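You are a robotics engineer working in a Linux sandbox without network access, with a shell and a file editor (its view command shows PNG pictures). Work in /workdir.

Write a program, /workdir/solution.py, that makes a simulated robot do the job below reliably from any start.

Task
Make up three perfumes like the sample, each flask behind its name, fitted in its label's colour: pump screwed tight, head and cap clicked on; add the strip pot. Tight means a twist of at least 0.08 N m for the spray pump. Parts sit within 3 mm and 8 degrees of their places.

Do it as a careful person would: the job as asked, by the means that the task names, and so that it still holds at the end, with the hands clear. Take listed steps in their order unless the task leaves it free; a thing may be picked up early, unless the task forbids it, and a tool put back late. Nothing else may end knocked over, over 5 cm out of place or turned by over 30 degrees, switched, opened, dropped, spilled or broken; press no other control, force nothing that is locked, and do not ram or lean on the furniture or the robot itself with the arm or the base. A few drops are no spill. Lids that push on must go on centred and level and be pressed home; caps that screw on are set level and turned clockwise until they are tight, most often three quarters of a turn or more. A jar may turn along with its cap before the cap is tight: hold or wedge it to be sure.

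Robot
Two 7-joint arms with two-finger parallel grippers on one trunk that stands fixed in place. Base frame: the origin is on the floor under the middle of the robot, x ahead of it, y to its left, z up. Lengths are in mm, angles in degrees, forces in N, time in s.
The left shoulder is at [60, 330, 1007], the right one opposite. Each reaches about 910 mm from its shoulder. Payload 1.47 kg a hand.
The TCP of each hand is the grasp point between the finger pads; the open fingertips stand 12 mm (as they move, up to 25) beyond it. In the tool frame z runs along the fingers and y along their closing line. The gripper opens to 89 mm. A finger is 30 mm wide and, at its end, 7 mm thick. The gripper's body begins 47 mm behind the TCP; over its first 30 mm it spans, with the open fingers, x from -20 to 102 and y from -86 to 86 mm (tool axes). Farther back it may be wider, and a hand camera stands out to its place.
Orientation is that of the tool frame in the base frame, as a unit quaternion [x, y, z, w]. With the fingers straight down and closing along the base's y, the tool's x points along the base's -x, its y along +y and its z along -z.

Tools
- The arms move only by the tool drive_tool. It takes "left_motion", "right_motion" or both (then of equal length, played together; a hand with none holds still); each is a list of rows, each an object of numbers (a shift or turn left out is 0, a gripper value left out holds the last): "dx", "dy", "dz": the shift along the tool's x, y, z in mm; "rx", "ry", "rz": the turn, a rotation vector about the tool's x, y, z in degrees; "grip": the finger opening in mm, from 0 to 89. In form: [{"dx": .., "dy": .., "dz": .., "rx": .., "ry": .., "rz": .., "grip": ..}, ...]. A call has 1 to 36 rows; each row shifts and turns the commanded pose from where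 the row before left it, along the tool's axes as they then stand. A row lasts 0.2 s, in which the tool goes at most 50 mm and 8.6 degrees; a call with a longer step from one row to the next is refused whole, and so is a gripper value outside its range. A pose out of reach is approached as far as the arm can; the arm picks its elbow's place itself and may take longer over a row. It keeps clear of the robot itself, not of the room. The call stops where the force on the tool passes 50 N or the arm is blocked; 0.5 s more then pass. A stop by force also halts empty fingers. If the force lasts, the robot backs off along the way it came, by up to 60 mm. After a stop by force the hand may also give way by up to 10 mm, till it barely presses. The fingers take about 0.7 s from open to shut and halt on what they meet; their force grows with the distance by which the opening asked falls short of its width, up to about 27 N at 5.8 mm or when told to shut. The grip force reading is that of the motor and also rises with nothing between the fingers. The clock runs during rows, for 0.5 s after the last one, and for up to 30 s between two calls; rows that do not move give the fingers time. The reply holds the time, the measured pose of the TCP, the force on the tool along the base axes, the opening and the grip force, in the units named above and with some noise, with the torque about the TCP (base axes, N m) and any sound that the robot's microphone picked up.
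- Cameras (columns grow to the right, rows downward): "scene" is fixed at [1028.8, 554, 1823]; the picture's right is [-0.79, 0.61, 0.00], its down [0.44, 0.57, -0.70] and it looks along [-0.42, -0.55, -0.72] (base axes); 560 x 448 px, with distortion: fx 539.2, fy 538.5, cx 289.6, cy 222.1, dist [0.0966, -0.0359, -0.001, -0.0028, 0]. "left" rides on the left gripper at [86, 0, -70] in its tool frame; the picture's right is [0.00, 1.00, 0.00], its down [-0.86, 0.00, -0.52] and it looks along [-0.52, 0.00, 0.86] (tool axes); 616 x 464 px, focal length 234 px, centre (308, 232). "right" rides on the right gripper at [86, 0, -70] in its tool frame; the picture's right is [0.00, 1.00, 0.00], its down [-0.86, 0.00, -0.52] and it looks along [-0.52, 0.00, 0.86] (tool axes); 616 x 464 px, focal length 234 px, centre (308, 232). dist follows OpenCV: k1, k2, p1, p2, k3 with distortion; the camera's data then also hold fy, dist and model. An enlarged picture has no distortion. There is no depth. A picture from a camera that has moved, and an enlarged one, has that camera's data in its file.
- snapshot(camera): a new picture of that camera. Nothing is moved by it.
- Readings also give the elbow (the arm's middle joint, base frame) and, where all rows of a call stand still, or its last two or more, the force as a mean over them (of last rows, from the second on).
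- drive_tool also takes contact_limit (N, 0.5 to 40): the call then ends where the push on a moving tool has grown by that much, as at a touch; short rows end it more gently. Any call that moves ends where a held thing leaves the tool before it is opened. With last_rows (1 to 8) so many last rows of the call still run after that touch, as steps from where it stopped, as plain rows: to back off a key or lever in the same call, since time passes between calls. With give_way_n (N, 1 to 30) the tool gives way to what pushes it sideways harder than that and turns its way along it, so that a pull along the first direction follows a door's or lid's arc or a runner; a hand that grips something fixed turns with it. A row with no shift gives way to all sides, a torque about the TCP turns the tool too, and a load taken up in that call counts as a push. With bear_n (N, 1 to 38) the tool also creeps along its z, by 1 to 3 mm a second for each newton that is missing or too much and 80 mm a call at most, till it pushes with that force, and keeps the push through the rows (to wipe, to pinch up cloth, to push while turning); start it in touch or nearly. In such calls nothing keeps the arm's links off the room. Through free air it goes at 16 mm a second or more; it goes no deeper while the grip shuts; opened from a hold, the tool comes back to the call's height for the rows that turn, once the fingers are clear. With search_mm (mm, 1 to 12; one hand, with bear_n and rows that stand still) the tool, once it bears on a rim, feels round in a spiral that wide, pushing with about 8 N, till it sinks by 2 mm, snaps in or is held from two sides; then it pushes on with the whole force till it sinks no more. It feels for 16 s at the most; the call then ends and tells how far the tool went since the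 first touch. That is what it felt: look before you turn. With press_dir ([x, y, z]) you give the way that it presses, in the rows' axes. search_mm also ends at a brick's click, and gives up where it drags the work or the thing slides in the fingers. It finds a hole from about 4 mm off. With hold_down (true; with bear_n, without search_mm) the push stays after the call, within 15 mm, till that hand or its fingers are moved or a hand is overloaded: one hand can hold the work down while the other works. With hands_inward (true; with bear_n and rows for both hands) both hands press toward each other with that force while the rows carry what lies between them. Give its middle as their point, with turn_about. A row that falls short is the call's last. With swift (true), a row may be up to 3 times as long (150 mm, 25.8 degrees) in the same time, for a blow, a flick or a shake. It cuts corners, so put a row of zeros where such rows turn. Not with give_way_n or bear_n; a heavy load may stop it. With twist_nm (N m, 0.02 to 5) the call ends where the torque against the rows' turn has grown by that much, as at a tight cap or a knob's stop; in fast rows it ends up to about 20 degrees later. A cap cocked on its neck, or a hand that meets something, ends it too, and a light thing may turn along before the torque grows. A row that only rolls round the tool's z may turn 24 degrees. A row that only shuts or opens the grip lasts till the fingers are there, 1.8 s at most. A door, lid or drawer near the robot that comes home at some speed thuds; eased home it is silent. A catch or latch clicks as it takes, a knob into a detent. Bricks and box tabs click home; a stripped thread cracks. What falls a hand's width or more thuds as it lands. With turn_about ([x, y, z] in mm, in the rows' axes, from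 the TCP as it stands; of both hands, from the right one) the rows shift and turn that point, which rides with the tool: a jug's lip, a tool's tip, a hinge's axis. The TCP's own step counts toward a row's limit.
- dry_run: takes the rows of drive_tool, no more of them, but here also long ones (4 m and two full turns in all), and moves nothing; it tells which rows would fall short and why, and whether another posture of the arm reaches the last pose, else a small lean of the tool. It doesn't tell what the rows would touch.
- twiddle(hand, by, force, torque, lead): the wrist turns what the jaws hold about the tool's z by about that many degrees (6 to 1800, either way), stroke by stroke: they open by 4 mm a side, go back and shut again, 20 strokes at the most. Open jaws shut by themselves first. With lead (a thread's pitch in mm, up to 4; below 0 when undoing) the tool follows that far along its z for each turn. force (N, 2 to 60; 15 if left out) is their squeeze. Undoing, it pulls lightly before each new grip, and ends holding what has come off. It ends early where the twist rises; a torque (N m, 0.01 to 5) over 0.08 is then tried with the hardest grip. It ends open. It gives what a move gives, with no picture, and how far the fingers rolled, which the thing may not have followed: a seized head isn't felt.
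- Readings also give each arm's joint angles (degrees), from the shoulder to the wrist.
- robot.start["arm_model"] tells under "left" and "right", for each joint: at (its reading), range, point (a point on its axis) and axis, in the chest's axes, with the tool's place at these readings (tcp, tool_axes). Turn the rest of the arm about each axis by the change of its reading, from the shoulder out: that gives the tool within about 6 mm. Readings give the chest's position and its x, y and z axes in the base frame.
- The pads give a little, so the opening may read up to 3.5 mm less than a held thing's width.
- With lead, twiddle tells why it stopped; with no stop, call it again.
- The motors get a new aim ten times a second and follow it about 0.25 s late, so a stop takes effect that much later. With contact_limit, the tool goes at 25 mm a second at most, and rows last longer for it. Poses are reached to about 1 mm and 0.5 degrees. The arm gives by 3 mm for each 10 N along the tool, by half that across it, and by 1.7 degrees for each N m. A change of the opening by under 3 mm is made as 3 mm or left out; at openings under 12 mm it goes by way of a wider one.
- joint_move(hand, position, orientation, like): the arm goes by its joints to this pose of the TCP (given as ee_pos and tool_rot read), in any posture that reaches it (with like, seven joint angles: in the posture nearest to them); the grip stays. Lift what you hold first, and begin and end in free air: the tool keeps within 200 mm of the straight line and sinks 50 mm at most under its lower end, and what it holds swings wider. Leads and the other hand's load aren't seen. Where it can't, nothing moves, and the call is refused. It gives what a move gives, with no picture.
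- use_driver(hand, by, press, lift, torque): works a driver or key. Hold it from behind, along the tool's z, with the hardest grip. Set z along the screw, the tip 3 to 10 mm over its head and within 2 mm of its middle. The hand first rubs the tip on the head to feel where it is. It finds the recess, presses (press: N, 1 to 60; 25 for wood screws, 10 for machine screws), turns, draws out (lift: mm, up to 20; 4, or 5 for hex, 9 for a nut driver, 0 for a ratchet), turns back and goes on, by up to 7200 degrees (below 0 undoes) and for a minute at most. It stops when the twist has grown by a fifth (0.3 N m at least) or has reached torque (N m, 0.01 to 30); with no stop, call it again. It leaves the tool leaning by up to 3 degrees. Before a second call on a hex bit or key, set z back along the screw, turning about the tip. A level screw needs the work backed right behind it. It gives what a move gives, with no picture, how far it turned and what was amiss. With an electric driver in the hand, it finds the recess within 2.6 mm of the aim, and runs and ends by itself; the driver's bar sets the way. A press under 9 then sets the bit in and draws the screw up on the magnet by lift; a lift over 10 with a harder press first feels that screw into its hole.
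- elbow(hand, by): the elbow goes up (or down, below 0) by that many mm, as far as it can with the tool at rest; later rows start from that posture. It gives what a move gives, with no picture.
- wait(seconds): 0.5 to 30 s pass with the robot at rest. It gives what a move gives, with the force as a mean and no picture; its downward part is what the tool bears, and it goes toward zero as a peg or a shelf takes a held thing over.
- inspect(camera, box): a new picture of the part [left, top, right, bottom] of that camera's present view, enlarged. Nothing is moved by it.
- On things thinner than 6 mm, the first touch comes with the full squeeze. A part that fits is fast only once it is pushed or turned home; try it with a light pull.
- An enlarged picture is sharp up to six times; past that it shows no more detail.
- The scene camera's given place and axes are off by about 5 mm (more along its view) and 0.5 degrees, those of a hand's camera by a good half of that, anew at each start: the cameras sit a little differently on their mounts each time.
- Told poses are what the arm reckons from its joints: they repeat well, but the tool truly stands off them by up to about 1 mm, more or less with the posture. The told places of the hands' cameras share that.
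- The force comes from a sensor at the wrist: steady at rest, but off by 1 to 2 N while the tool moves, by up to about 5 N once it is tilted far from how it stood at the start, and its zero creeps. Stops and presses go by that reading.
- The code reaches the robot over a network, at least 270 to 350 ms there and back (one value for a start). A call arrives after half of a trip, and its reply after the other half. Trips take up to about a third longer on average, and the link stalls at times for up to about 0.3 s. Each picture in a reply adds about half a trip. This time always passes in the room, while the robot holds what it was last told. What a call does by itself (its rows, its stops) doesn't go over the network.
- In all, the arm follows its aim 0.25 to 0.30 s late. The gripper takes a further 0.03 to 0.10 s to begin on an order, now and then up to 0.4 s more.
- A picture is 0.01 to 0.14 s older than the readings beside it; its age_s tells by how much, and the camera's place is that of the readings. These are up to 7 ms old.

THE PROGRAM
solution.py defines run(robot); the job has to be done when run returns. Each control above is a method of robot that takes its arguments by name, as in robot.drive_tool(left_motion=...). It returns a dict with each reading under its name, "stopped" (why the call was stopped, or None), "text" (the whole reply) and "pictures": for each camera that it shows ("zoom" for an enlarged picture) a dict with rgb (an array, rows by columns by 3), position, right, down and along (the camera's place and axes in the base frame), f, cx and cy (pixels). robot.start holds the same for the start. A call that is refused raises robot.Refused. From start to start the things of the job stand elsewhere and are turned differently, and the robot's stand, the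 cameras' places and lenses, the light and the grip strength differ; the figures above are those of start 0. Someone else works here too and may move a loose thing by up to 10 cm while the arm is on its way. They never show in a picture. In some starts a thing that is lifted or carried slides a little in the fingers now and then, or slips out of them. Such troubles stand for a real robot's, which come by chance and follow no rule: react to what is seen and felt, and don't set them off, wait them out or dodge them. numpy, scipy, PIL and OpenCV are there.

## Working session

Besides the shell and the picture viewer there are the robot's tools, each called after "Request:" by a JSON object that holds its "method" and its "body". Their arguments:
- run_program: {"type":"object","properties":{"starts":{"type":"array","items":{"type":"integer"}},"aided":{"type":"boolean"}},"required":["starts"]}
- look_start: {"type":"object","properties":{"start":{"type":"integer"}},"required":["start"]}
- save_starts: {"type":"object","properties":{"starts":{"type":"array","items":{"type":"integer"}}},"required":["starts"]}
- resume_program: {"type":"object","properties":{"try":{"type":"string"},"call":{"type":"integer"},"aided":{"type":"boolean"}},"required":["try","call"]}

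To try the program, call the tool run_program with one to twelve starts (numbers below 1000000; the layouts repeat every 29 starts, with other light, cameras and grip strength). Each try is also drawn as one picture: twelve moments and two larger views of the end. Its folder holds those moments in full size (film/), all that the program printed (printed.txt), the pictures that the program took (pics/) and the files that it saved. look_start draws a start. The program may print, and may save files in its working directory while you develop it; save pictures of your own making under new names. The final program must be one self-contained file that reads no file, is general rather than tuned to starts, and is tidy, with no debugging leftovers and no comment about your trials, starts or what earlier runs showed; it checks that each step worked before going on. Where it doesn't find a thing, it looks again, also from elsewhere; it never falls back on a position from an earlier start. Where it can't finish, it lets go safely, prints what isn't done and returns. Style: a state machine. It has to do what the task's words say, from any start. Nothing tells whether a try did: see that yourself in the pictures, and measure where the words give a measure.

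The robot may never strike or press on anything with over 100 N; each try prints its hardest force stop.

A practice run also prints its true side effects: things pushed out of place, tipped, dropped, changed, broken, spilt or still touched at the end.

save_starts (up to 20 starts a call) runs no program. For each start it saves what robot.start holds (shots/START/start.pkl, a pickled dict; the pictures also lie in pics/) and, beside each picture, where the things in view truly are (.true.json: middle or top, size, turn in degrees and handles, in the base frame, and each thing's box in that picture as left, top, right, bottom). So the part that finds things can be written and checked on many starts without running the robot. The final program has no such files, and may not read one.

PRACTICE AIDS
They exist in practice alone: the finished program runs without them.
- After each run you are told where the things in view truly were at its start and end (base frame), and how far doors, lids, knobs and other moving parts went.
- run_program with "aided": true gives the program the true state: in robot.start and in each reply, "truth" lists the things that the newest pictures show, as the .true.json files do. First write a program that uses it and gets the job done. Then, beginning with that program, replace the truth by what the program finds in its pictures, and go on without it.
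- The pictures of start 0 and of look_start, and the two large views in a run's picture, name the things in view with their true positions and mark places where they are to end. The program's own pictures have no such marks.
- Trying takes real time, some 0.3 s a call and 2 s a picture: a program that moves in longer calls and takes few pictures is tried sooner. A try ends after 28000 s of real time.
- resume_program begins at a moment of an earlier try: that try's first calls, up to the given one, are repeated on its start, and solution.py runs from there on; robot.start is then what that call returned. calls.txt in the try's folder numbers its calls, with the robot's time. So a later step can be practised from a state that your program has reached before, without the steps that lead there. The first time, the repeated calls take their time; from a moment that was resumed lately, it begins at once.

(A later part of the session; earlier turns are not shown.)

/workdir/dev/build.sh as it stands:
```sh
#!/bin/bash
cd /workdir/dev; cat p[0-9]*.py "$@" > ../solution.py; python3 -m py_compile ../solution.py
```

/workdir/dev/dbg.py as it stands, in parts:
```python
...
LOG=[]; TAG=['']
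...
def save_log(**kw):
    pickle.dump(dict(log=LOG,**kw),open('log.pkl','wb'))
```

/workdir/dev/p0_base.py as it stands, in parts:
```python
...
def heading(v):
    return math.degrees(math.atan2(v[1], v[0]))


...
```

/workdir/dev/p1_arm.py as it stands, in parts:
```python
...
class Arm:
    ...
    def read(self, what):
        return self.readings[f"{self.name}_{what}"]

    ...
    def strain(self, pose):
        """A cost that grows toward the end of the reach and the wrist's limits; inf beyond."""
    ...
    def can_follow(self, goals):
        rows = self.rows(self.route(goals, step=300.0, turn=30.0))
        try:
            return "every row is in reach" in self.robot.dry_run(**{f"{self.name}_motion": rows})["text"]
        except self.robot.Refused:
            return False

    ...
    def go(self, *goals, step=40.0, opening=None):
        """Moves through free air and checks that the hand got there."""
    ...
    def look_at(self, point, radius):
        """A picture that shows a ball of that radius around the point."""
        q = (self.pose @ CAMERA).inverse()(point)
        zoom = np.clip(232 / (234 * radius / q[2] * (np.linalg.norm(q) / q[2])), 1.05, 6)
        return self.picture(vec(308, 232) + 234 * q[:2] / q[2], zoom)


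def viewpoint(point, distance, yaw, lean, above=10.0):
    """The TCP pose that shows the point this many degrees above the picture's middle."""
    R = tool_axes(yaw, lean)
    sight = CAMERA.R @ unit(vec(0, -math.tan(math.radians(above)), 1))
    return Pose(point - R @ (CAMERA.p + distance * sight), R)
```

```bash
cd /workdir/dev; cat p2_view.py p3_stand.py dbg.py e9.py; ls -la ../runs/*/ | head -100
```

```text
# ---------------------------------------------------------------- pictures

class View:
    """A picture of a hand's camera with the place it was taken from."""

    def __init__(self, picture, tcp, opening, mount):
        self.rgb, self.f = picture["rgb"], picture["f"]
        self.centre = vec(picture["cx"], picture["cy"]) - 0.5
        axes = np.array([picture["right"], picture["down"], picture["along"]], float).T
        self.told = Pose(np.array(picture["position"], float), Rotation.from_matrix(axes).as_matrix())
        self.tool = Pose(tcp.p, Rotation.from_matrix(axes @ CAMERA.R.T).as_matrix())
        self.opening = opening
        self.smooth = cv2.GaussianBlur(self.rgb.astype(np.float32), (0, 0), 0.8)
        self.remount(mount)

    def remount(self, mount):
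        """Corrects the told place by a shift and a turn in the camera's axes."""
        self.camera = self.told @ Pose(mount[:3], rot(mount[3:]))

    def project(self, points):
        q = (points - self.camera.p) @ self.camera.R
        return self.f * q[..., :2] / np.maximum(q[..., 2:], 1.0) + self.centre

    def lookup(self, image, pixels):
        """Values of an image at pixels of any shape; zero outside it."""
        flat = pixels.reshape(-1, 2).astype(np.float32)
        padded = np.pad(flat, ((0, -len(flat) % 1024), (0, 0))).reshape(-1, 1024, 2)
        values = cv2.remap(image, padded, None, cv2.INTER_LINEAR)
        return values.reshape(padded.size // 2, -1)[:len(flat)].reshape(pixels.shape[:-1] + image.shape[2:])

    def nearest_edges(self, points, tangents, reach):
        """For points on model edges: the picture's edge within reach pixels, its normal, and if any."""
        pixels = self.project(points)
        along = unit(self.project(points + 0.1 * tangents) - pixels)
        normals = along[:, ::-1] * [1, -1]
        offsets = np.arange(-reach - 1.5, reach + 1.51, 0.5)
        lines = pixels[:, None] + normals[:, None] * offsets[:, None]
        profile = np.mean([self.lookup(self.smooth, lines + k * along[:, None]) for k in (-1.5, 0, 1.5)], 0)
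        slope = np.linalg.norm(profile[:, 4:] - profile[:, :-4], axis=2)
        best = slope[:, 1:-1].argmax(1) + 1
        left, peak, right = (slope[np.arange(len(best)), best + k] for k in (-1, 0, 1))
        shift = offsets[best + 2] + np.clip((left - right) / np.minimum(left - 2 * peak + right, -1e-6) / 4, -.5, .5)
        inside = ((pixels > reach + 4) & (pixels < vec(*self.rgb.shape[1::-1]) - reach - 4)).all(1)
        found = inside & (peak > 12) & (peak >= np.maximum(left, right))
        return pixels + normals * shift[:, None], normals, found


# ---------------------------------------------------------------- the stand

TABLE_Z, BOARD_Z, STAND_Z, RACK_Z = 760.0, 768.0, 790.0, 815.0
STAND_SIZE = (86.2, 260.2)
POCKETS = [vec(12, y, 0) for y in (92, 26, -40)]
POCKET_SIZE, POCKET_DEPTH = (27.0, 39.2), 14.0
PLATE_X, PLATE_SIZE = -24.0, (17.6, 43.8)
POT_POCKET, POT_POCKET_RADIUS = vec(12, -102, 0), 15.6


def rectangle(centre, size, count=8):
    """Points and tangents along the sides of a level rectangle."""
    run = np.linspace(-0.42, 0.42, count)[:, None]
    points, tangents = [], []
    for along, across in ((X * size[0], Y * size[1]), (Y * size[1], X * size[0])):
        for side in (-0.5, 0.5):
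            points.append(centre + run * along + side * across)
            tangents.append(np.tile(unit(along), (count, 1)))
    return np.vstack(points), np.vstack(tangents)


def circle(centre, radius, count=24):
    a = np.linspace(0, 2 * math.pi, count, endpoint=False)
    return centre + radius * np.c_[np.cos(a), np.sin(a), 0 * a], np.c_[-np.sin(a), np.cos(a), 0 * a]


def joined(pieces):
    return tuple(np.vstack(arrays) for arrays in zip(*pieces))


STAND_EDGES = joined([rectangle(np.zeros(3), STAND_SIZE, 24), circle(POT_POCKET, POT_POCKET_RADIUS)]
                     + [rectangle(p, POCKET_SIZE) for p in POCKETS]
                     + [rectangle(vec(PLATE_X, p[1], 0), PLATE_SIZE) for p in POCKETS])


def plan_points(frame, xs, ys):
    x, y = np.meshgrid(xs, ys, indexing="ij")
    return frame(np.stack([x, y, 0 * x], -1))


def spot_stand(view):
    """The stand's pose from its pattern of light and dark, or None."""
    x, y = np.meshgrid(np.arange(-54, 55, 2.0), np.arange(-142, 143, 2.0), indexing="ij")

    def within(centre, size):
        return (abs(x - centre[0]) < size[0] / 2) & (abs(y - centre[1]) < size[1] / 2)

    pattern = within((0, 0), STAND_SIZE).astype(np.float32)
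    for p in POCKETS:
        pattern[within(p, POCKET_SIZE) | within((PLATE_X, p[1]), PLATE_SIZE)] = 0.25
    pattern[np.hypot(x - POT_POCKET[0], y - POT_POCKET[1]) < POT_POCKET_RADIUS] = 0.25
    grey = view.smooth.mean(2)
    best, pose = 0.6, None
    for yaw in range(-45, 46, 3):
        frame = upright([view.camera.p[0], view.camera.p[1], STAND_Z], yaw)
        grid = plan_points(frame, np.arange(-150, 350, 2.0), np.arange(-450, 450, 2.0))
        match = cv2.matchTemplate(view.lookup(grey, view.project(grid)), pattern, cv2.TM_CCOEFF_NORMED)
        i, j = np.unravel_index(match.argmax(), match.shape)
        if match[i, j] > best:
            best, pose = match[i, j], upright(grid[i + x.shape[0] // 2, j + x.shape[1] // 2], yaw)
    return pose


import pickle
LOG=[]; TAG=['']
class Spy:
    def __init__(s,robot):
        s.r=robot; s.start=robot.start; s.Refused=robot.Refused; s.last=robot.start
    def __getattr__(s,name):
        def call(**kw):
            r=getattr(s.r,name)(**kw)
            if 'time_s' in r: s.last=r
            if r.get('pictures'):
                LOG.append(dict(tag=TAG[0],hand=kw.get('camera'),pic=list(r['pictures'].values())[0],truth=r.get('truth'),read={k:v for k,v in s.last.items() if k not in('pictures','text','truth','arm_model')}))
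            return r
        return call
def save_log(**kw):
    pickle.dump(dict(log=LOG,**kw),open('log.pkl','wb'))
def run(robot):
    robot=Spy(robot); rd=dict(robot.start)
    L,R=Arm(robot,'left',rd),Arm(robot,'right',rd)
    park=lambda a: Pose(vec(430,a.shoulder[1],1060),tool_axes(0,0))
    R.go(park(R))
    L.go(viewpoint(vec(580,100,790),330,0,31,0))
    TAG[0]='wide'; S=spot_stand(L.picture(zoom=1.0))
    print('stand',S.p,heading(S.R[:,0]))
    B=S.p+[23,0,-22]
    for a,sg in((L,1),(R,-1)):
        TAG[0]='stand'; a.grip(30)
        c=S.p+[0,sg*25,0]; b=heading(c-a.shoulder)
        for yaw,leans,d in((0,(20,31,40),200),(-45,(20,31,40),170),(45,(20,31,40),170),(-sg*85,(10,20,31,40),190),(sg*85,(10,20,31,40),190)):
            opts=[viewpoint(c,d,b+yaw,l,12) for l in leans]
            g=min(opts,key=a.strain)
            if a.strain(g)>6 or not a.can_follow([g]): print('skip',a.name,yaw,a.strain(g)); continue
            a.go(g); a.picture((308,175),1.33)
        TAG[0]='survey'; a.grip(88)
        for dx,dy in((-60,150),(-60,300),(-150,230)):
            g=viewpoint(B+[dx,sg*dy,0],300,0,31,0)
            a.go(g); a.picture((308,145),1.6)
        TAG[0]='close'
        seen={(t['name'],tuple(np.round(np.array(t['centre'])/6))):t for e in LOG[-3:] for t in e['truth']}
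        done=[]
        for t in seen.values():
            p=np.array(t['centre'])
            if t['tilt']>20 and sg*(p[1]-B[1])>0 and any(k in t['name'] for k in('pump','flask cap','strip')) and all(np.linalg.norm(p-q)>8 for q in done):
                done.append(p); b=heading(p-a.shoulder)
                for yaw,lean,up in((0,31,0),(0,31,35),(-40,15,0),(40,15,0)):
                    g=viewpoint(p,215,b+yaw,lean,up)
                    if a.strain(g)<6 and a.can_follow([g]): a.go(g); a.look_at(p,50)
        a.go(park(a))
    save_log(S=S.p)
../runs/002_start1/:
total 12
drwxr-xr-x  3 agent agent 4096 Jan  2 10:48 .
drwxr-xr-x 15 agent agent 4096 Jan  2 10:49 ..
drwxr-xr-x  2 agent agent 4096 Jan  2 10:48 pics

../runs/004_start0/:
total 1084
drwxr-xr-x  2 agent agent    4096 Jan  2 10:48 .
drwxr-xr-x 15 agent agent    4096 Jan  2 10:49 ..
-rw-r--r--  1 agent agent     385 Jan  1  1970 calls.txt
-rw-r--r--  1 agent agent 1087931 Jan  1  1970 film.png
-rw-r--r--  1 agent agent    2218 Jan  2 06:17 printed.txt
-rw-r--r--  1 agent agent    3337 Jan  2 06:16 solution.py

../runs/005_start6/:
total 25744
drwxr-xr-x  2 agent agent     4096 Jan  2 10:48 .
drwxr-xr-x 15 agent agent     4096 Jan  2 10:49 ..
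-rw-r--r--  1 agent agent     1457 Jan  1  1970 calls.txt
-rw-r--r--  1 agent agent  1362205 Jan  1  1970 film.png
-rw-r--r--  1 agent agent 24972197 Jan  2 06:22 log.pkl
-rw-r--r--  1 agent agent      597 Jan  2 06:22 printed.txt
-rw-r--r--  1 agent agent     4959 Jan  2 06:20 solution.py

../runs/006_start6/:
total 7952
drwxr-xr-x  2 agent agent    4096 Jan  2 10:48 .
drwxr-xr-x 15 agent agent    4096 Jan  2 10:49 ..
-rw-r--r--  1 agent agent     572 Jan  1  1970 calls.txt
-rw-r--r--  1 agent agent 1222361 Jan  1  1970 film.png
-rw-r--r--  1 agent agent 6890396 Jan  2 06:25 log.pkl
-rw-r--r--  1 agent agent    1207 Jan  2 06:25 printed.txt
-rw-r--r--  1 agent agent    5102 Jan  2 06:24 solution.py

../runs/007_start6/:
total 3812
drwxr-xr-x  2 agent agent    4096 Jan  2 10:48 .
drwxr-xr-x 15 agent agent    4096 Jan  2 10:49 ..
-rw-r--r--  1 agent agent     999 Jan  1  1970 calls.txt
-rw-r--r--  1 agent agent 1290685 Jan  1  1970 film.png
-rw-r--r--  1 agent agent 2583731 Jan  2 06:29 log.pkl
-rw-r--r--  1 agent agent    4038 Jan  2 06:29 printed.txt
-rw-r--r--  1 agent agent    4830 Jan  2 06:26 solution.py

../runs/008_start6/:
total 8712
drwxr-xr-x  2 agent agent    4096 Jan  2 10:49 .
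drwxr-xr-x 15 agent agent    4096 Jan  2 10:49 ..
-rw-r--r--  1 agent agent    1391 Jan  1  1970 calls.txt
-rw-r--r--  1 agent agent 1142016 Jan  1  1970 film.png
-rw-r--r--  1 agent agent 7750629 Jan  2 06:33 log.pkl
-rw-r--r--  1 agent agent    1767 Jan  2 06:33 printed.txt
-rw-r--r--  1 agent agent    4961 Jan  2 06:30 solution.py

../runs/009_start10/:
total 5456
drwxr-xr-x  2 agent agent    4096 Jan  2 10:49 .
drwxr-xr-x 15 agent agent    4096 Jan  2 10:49 ..
-rw-r--r--  1 agent agent     221 Jan  1  1970 calls.txt
-rw-r--r--  1 agent agent 1049758 Jan  1  1970 film.png
-rw-r--r--  1 agent agent 4507350 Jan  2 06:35 log.pkl
-rw-r--r--  1 agent agent      43 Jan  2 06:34 printed.txt
-rw-r--r--  1 agent agent    4909 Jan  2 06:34 solution.py

../runs/010_start6/:
total 9480
drwxr-xr-x  2 agent agent    4096 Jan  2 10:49 .
drwxr-xr-x 15 agent agent    4096 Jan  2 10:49 ..
-rw-r--r--  1 agent agent    1417 Jan  1  1970 calls.txt
-rw-r--r--  1 agent agent 1067666 Jan  1  1970 film.png
-rw-r--r--  1 agent agent 8610599 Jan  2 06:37 log.pkl
-rw-r--r--  1 agent agent    1405 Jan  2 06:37 printed.txt
-rw-r--r--  1 agent agent    4855 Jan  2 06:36 solution.py

../runs/011_start6/:
total 11284
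drwxr-xr-x  2 agent agent     4096 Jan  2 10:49 .
drwxr-xr-x 15 agent agent     4096 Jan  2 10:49 ..
-rw-r--r--  1 agent agent     2009 Jan  1  1970 calls.txt
-rw-r--r--  1 agent agent  1192625 Jan  1  1970 film.png
-rw-r--r--  1 agent agent 10332488 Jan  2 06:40 log.pkl
-rw-r--r--  1 agent agent     1553 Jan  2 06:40 printed.txt
-rw-r--r--  1 agent agent     5060 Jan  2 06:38 solution.py

../runs/012_start6/:
total 12120
drwxr-xr-x  2 agent agent     4096 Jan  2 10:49 .
drwxr-xr-x 15 agent agent     4096 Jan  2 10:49 ..
-rw-r--r--  1 agent agent     1968 Jan  1  1970 calls.txt
-rw-r--r--  1 agent agent  1184225 Jan  1  1970 film.png
-rw-r--r--  1 agent agent 11195544 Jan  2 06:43 log.pkl
-rw-r--r--  1 agent agent     2214 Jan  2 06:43 printed.txt
-rw-r--r--  1 agent agent     5546 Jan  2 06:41 solution.py

../runs/013_start6/:
total 1068
drwxr-xr-x  2 agent agent    4096 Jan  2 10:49 .
drwxr-xr-x 15 agent agent    4096 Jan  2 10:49 ..
-rw-r--r--  1 agent agent    1428 Jan  1  1970 calls.txt
```

View /workdir/start0/pics/000_scene.png

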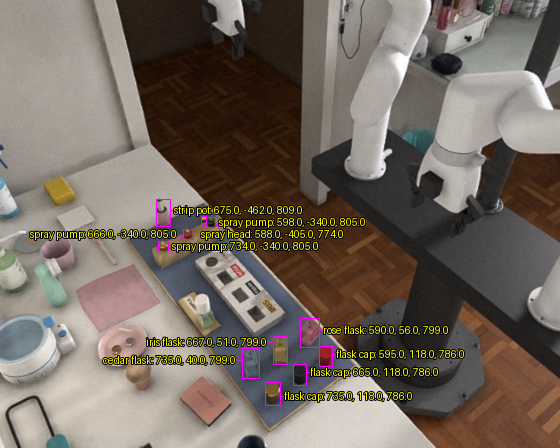

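```bash
cd /workdir; ls -la runs/014*/ ; df -h . | tail -1; cat lg.py mont.py tr2.py; python3 tr2.py 1 4; cat shots/4/pics/*left*.true.json | head -60
```

```text
runs/014_start1/:
total 1516
drwxr-xr-x  2 agent agent    4096 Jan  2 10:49 .
drwxr-xr-x 15 agent agent    4096 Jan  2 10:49 ..
-rw-r--r--  1 agent agent    1301 Jan  1  1970 calls.txt
-rw-r--r--  1 agent agent 1512638 Jan  1  1970 film.png
-rw-r--r--  1 agent agent     503 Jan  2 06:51 printed.txt
-rw-r--r--  1 agent agent   17846 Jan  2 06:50 solution.py

runs/014_start4/:
total 20736
drwxr-xr-x  2 agent agent     4096 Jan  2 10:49 .
drwxr-xr-x 15 agent agent     4096 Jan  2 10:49 ..
-rw-r--r--  1 agent agent     1322 Jan  1  1970 calls.txt
-rw-r--r--  1 agent agent  1387217 Jan  1  1970 film.png
-rw-r--r--  1 agent agent 19807493 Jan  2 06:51 log.pkl
-rw-r--r--  1 agent agent       30 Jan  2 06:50 printed.txt
-rw-r--r--  1 agent agent    17846 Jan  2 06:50 solution.py
/dev/vda        252G  1.6G   80G   2% /
import sys,pickle,cv2,numpy as np
L=pickle.load(open(sys.argv[1]+'/log.pkl','rb'))['log']
cols=int(sys.argv[2]); sc=float(sys.argv[3]); idx=[int(a) for a in sys.argv[4:]] or range(len(L))
ims=[]
for i in idx:
    im=cv2.copyMakeBorder(L[i]['pic']['rgb'],0,max(0,464-L[i]['pic']['rgb'].shape[0]),0,max(0,616-L[i]['pic']['rgb'].shape[1]),0)[:464,:616,::-1]
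    im=cv2.resize(im,None,fx=sc,fy=sc,interpolation=cv2.INTER_AREA)
    ims.append(cv2.putText(im,f"{i} {L[i]['tag']}",(4,14),0,0.5,(0,255,255),1))
while len(ims)%cols: ims.append(np.zeros_like(ims[0]))
cv2.imwrite('v/m.png',np.vstack([np.hstack(ims[i:i+cols]) for i in range(0,len(ims),cols)]))
import sys,cv2,numpy as np
out=sys.argv[1]; cols=int(sys.argv[2]); fs=sys.argv[3:]
ims=[cv2.imread(f) for f in fs]
h=max(i.shape[0] for i in ims); w=max(i.shape[1] for i in ims)
ims=[cv2.putText(cv2.copyMakeBorder(i,0,h-i.shape[0],0,w-i.shape[1],0),f.split('/')[-1],(4,14),0,0.5,(0,255,255),1) for i,f in zip(ims,fs)]
while len(ims)%cols: ims.append(np.zeros_like(ims[0]))
cv2.imwrite(out,np.vstack([np.hstack(ims[i:i+cols]) for i in range(0,len(ims),cols)]))
import json,sys,glob,pickle
for s in map(int,sys.argv[1:]):
    seen={}
    for c in ['scene','left','right']:
        for t in json.load(open(f'shots/{s}/pics/000_{c}.true.json'))['things']:
            seen[(t['name'],tuple(t['centre']))]=t
    st=pickle.load(open(f'shots/{s}/start.pkl','rb'))
    print('== start',s, st['left_ee_pos'],st['right_ee_pos'])
    out={}
    for k in sorted(seen):
        t=seen[k]; out.setdefault(t['name'],[]).append('(%d,%d,%d y%d%s)'%(*t['centre'],t['yaw'],' TILT%d'%t['tilt'] if t['tilt'] else ''))
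    print('  ','; '.join(k.replace(' flask','').replace('flask ','').replace('spray ','')+' '+''.join(v) for k,v in out.items()))
== start 1 [382.7, 259.2, 1054.6] [395.4, -548.8, 1073.1]
   cedar (736,190,799 y-110); cap (605,256,782 y95 TILT90)(666,268,786 y-90)(736,268,786 y-90); iris (648,195,799 y26); rose (596,190,799 y-82); head (587,-255,774 y-90)(653,-241,774 y77)(687,-255,774 y-90); pump (611,-163,779 y46 TILT90)(665,-190,805 y-90)(733,-190,805 y-90); strip pot (650,-304,809 y-115)
== start 4 [424.7, 182.6, 1016.6] [383.6, -79.2, 1114.3]
   cedar (670,139,799 y11); craft board (615,-50,787 y-90); cap (546,218,786 y-90)(630,223,782 y46 TILT90)(686,218,786 y-90); iris (616,140,799 y-75); perfume stand (592,-50,779 y-90); rose (563,155,799 y173); sample spray (702,-18,818 y-90); head (540,-317,774 y-15)(587,-305,774 y-90)(637,-305,774 y-90); pump (547,-240,805 y-90)(629,-271,779 y133 TILT90)(683,-240,805 y-90); strip pot (708,-367,809 y46)
{"time_s": 0.0, "things": [{"name": "iris flask", "centre": [616.0, 140.0, 799.0], "size": [38.0, 26.0, 63.0], "yaw": -75.0, "tilt": 0, "foot_top_z": [768.0, 831.0], "box": [268, 265, 295, 301]}, {"name": "cedar flask", "centre": [670.0, 139.0, 799.0], "size": [38.0, 26.0, 63.0], "yaw": 11.0, "tilt": 0, "foot_top_z": [768.0, 831.0], "box": [272, 296, 293, 324]}, {"name": "rose flask", "centre": [563.0, 155.0, 799.0], "size": [38.0, 26.0, 63.0], "yaw": 173.0, "tilt": 0, "foot_top_z": [768.0, 831.0], "box": [279, 238, 300, 277]}, {"name": "strip pot", "centre": [708.0, -367.0, 809.0], "size": [30.0, 30.0, 83.0], "yaw": 46.0, "tilt": 0, "foot_top_z": [768.0, 851.0], "box": [0, 301, 41, 337]}, {"name": "spray pump", "centre": [683.0, -240.0, 805.0], "size": [22.0, 22.0, 67.0], "yaw": -90.0, "tilt": 0, "foot_top_z": [772.0, 839.0], "box":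 [55, 313, 76, 330]}, {"name": "spray head", "centre": [540.0, -317.0, 774.0], "size": [14.0, 14.0, 12.0], "yaw": -15.0, "tilt": 0, "foot_top_z": [768.0, 780.0]}, {"name": "flask cap", "centre": [686.0, 218.0, 786.0], "size": [29.0, 29.0, 36.0], "yaw": -90.0, "tilt": 0, "foot_top_z": [768.0, 804.0], "box": [318, 294, 335, 319]}, {"name": "spray pump", "centre": [547.0, -240.0, 805.0], "size": [22.0, 22.0, 67.0], "yaw": -90.0, "tilt": 0, "foot_top_z": [772.0, 839.0], "box": [1, 250, 29, 267]}, {"name": "spray head", "centre": [587.0, -305.0, 774.0], "size": [14.0, 14.0, 12.0], "yaw": -90.0, "tilt": 0, "foot_top_z": [768.0, 780.0]}, {"name": "flask cap", "centre": [630.0, 223.0, 782.0], "size": [29.0, 29.0, 36.0], "yaw": 46.0, "tilt": 90, "foot_top_z": [768.0, 797.0], "box": [318, 271, 342, 296]}, {"name": "spray pump", "centre": [629.0, -271.0, 779.0], "size": [22.0, 22.0, 67.0], "yaw": 133.0, "tilt": 90, "foot_top_z": [768.0, 790.0]}, {"name": "spray head", "centre": [637.0, -305.0, 774.0], "size": [14.0, 14.0, 12.0], "yaw": -90.0, "tilt": 0, "foot_top_z": [768.0, 780.0]}, {"name": "flask cap", "centre": [546.0, 218.0, 786.0], "size": [29.0, 29.0, 36.0], "yaw": -90.0, "tilt": 0, "foot_top_z": [768.0, 804.0], "box": [320, 231, 340, 259]}, {"name": "perfume stand", "centre": [592.0, -50.0, 779.0], "size": [260.0, 86.0, 22.0], "yaw": -90.0, "tilt": 0, "foot_top_z": [768.0, 790.0], "box": [77, 240, 251, 288]}, {"name": "sample spray", "centre": [702.0, -18.0, 818.0], "size": [38.0, 29.0, 89.0], "yaw": -90.0, "tilt": 0, "foot_top_z": [774.0, 863.0]}, {"name": "craft board", "centre": [615.0, -50.0, 787.0], "size": [640.0, 235.0, 55.0], "yaw": -90.0, "tilt": 0, "foot_top_z": [760.0, 815.0], "box": [0, 209, 364, 326]}]}
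```

```bash
cd /workdir; python3 lg.py runs/014_start4 4 0.7; python3 - <<'E'
import json,pickle,numpy as np
for s in range(29):
    seen={}
    for c in ['scene','left','right']:
        for t in json.load(open(f'shots/{s}/pics/000_{c}.true.json'))['things']:
            seen[(t['name'],tuple(t['centre']))]=t
    b=[t for t in seen.values() if t['name']=='craft board']
    if not b: print(s,'noboard'); continue
    b=np.array(b[0]['centre'])
    o=[]
    for t in seen.values():
        if t['name']=='strip pot' or t.get('tilt',0)>10:
            c=np.array(t['centre'])
            o.append('%s(%d,%d,%d%s)'%(t['name'].split()[-1],c[0]-b[0],c[1]-b[1],c[2],' L' if t.get('tilt',0)>10 else ''))
    print(s,b[:2],' '.join(o))
E
```

```text
0 noboard
1 noboard
2 noboard
3 [665.   0.] pot(9,-367,801) cap(-3,287,782 L) cap(-83,279,782 L)
4 [615. -50.] pot(93,-317,809) cap(15,273,782 L) pump(14,-221,779 L)
5 [615.   0.] pot(-82,-298,809)
6 [615. -50.] pot(-99,-296,809) pump(-80,-216,779 L) pump(16,-215,779 L)
7 noboard
8 noboard
9 [ 615. -100.] pot(-68,-318,809) cap(61,283,782 L)
10 [615.   0.] pot(-6,-370,775 L) cap(67,252,782 L)
11 noboard
12 noboard
13 [ 665. -150.] pot(98,-316,809) cap(-17,274,782 L) cap(-82,257,782 L)
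14 [615.  50.] pot(-46,-383,801) cap(77,282,782 L)
15 [615. -50.] pot(-105,-284,809) cap(-4,251,782 L) cap(-85,270,782 L)
16 [ 665. -100.] pot(65,-137,809) cap(-13,270,782 L) cap(-69,287,782 L)
17 [665. -50.] pot(36,-375,775 L) cap(56,259,782 L)
18 noboard
19 [665. -50.] pot(185,-197,775 L) cap(-82,278,782 L)
20 [615.  50.] pot(70,-414,801) cap(-10,273,782 L) pump(-11,-219,779 L) cap(-74,284,782 L)
21 [615.   0.] pot(187,-151,775 L) cap(5,278,782 L) cap(-61,284,782 L)
22 noboard
23 [ 615. -100.] pot(37,-369,775 L) pump(87,-160,778 L) cap(11,265,782 L)
24 [665.   0.] pot(-99,-315,809) cap(58,284,782 L) cap(-53,280,782 L)
25 noboard
26 noboard
27 [615. -50.] pot(182,-128,776 L) cap(-62,256,782 L)
28 noboard
```

View /workdir/v/m.png

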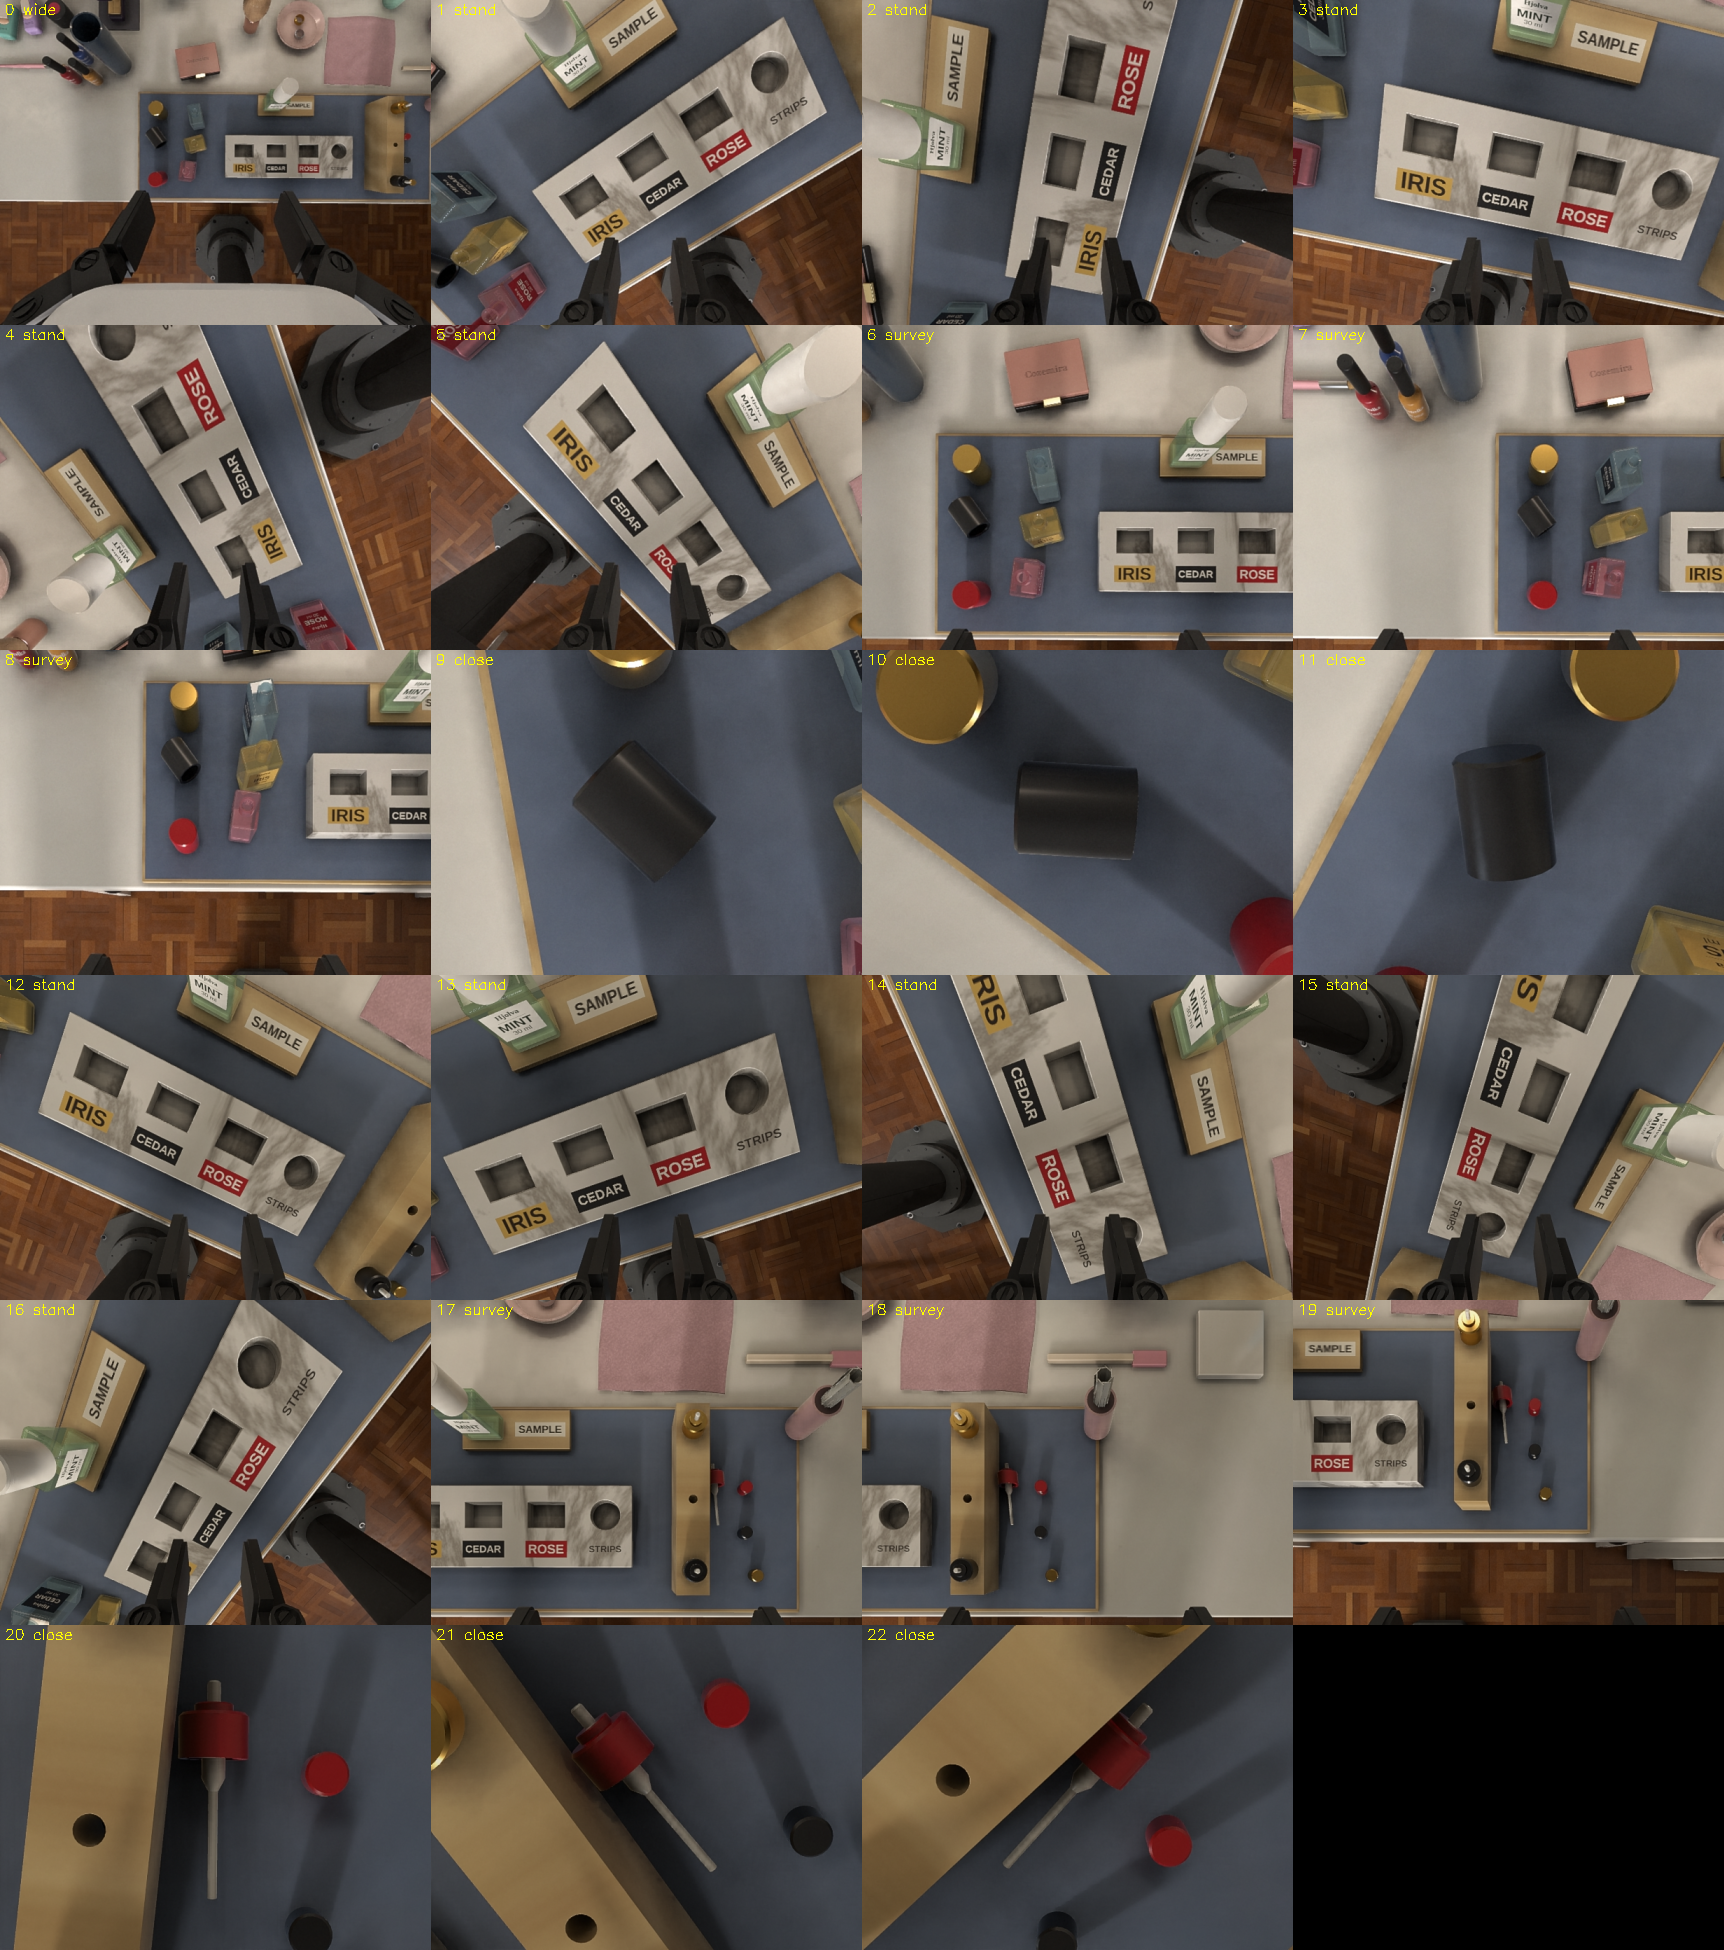

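```bash
cd /workdir/dev; python3 - <<'E'
s=open('e9.py').read()
i=s.index("        TAG[0]='close'")
s=s[:i]+'''        TAG[0]='close'
        seen={(t['name'],tuple(np.round(np.array(t['centre'])/6))):t for e in LOG[-3:] for t in e['truth']}
        done=[]
        for t in seen.values():
            p=np.array(t['centre'])
            mine=any(k in t['name'] for k in(('flask',) if sg>0 else ('spray pump','spray head','strip')))
            if mine and all(np.linalg.norm(p-q)>8 for q in done):
                done.append(p); b=heading(p-a.shoulder); TAG[0]='close %s %d %d %d'%(t['name'],*p)
                lying=t.get('tilt',0)>20
                for yaw,lean,up in ((0,31,0),(-50,10,0),(50,10,0)) if lying else ((0,31,0),):
                    for dl,du in((0,0),(0,15),(0,30),(10,35)):
                        g=viewpoint(p,215,b+yaw,lean+dl,up+du)
                        if a.strain(g)<6 and g.p[2]>885 and a.can_follow([g]): a.go(g); a.look_at(p,55); break
        a.go(park(a))
    save_log(S=S.p)
'''
open('e9.py','w').write(s)
E
./build.sh dbg.py e9.py
```

```text
(no output)
```

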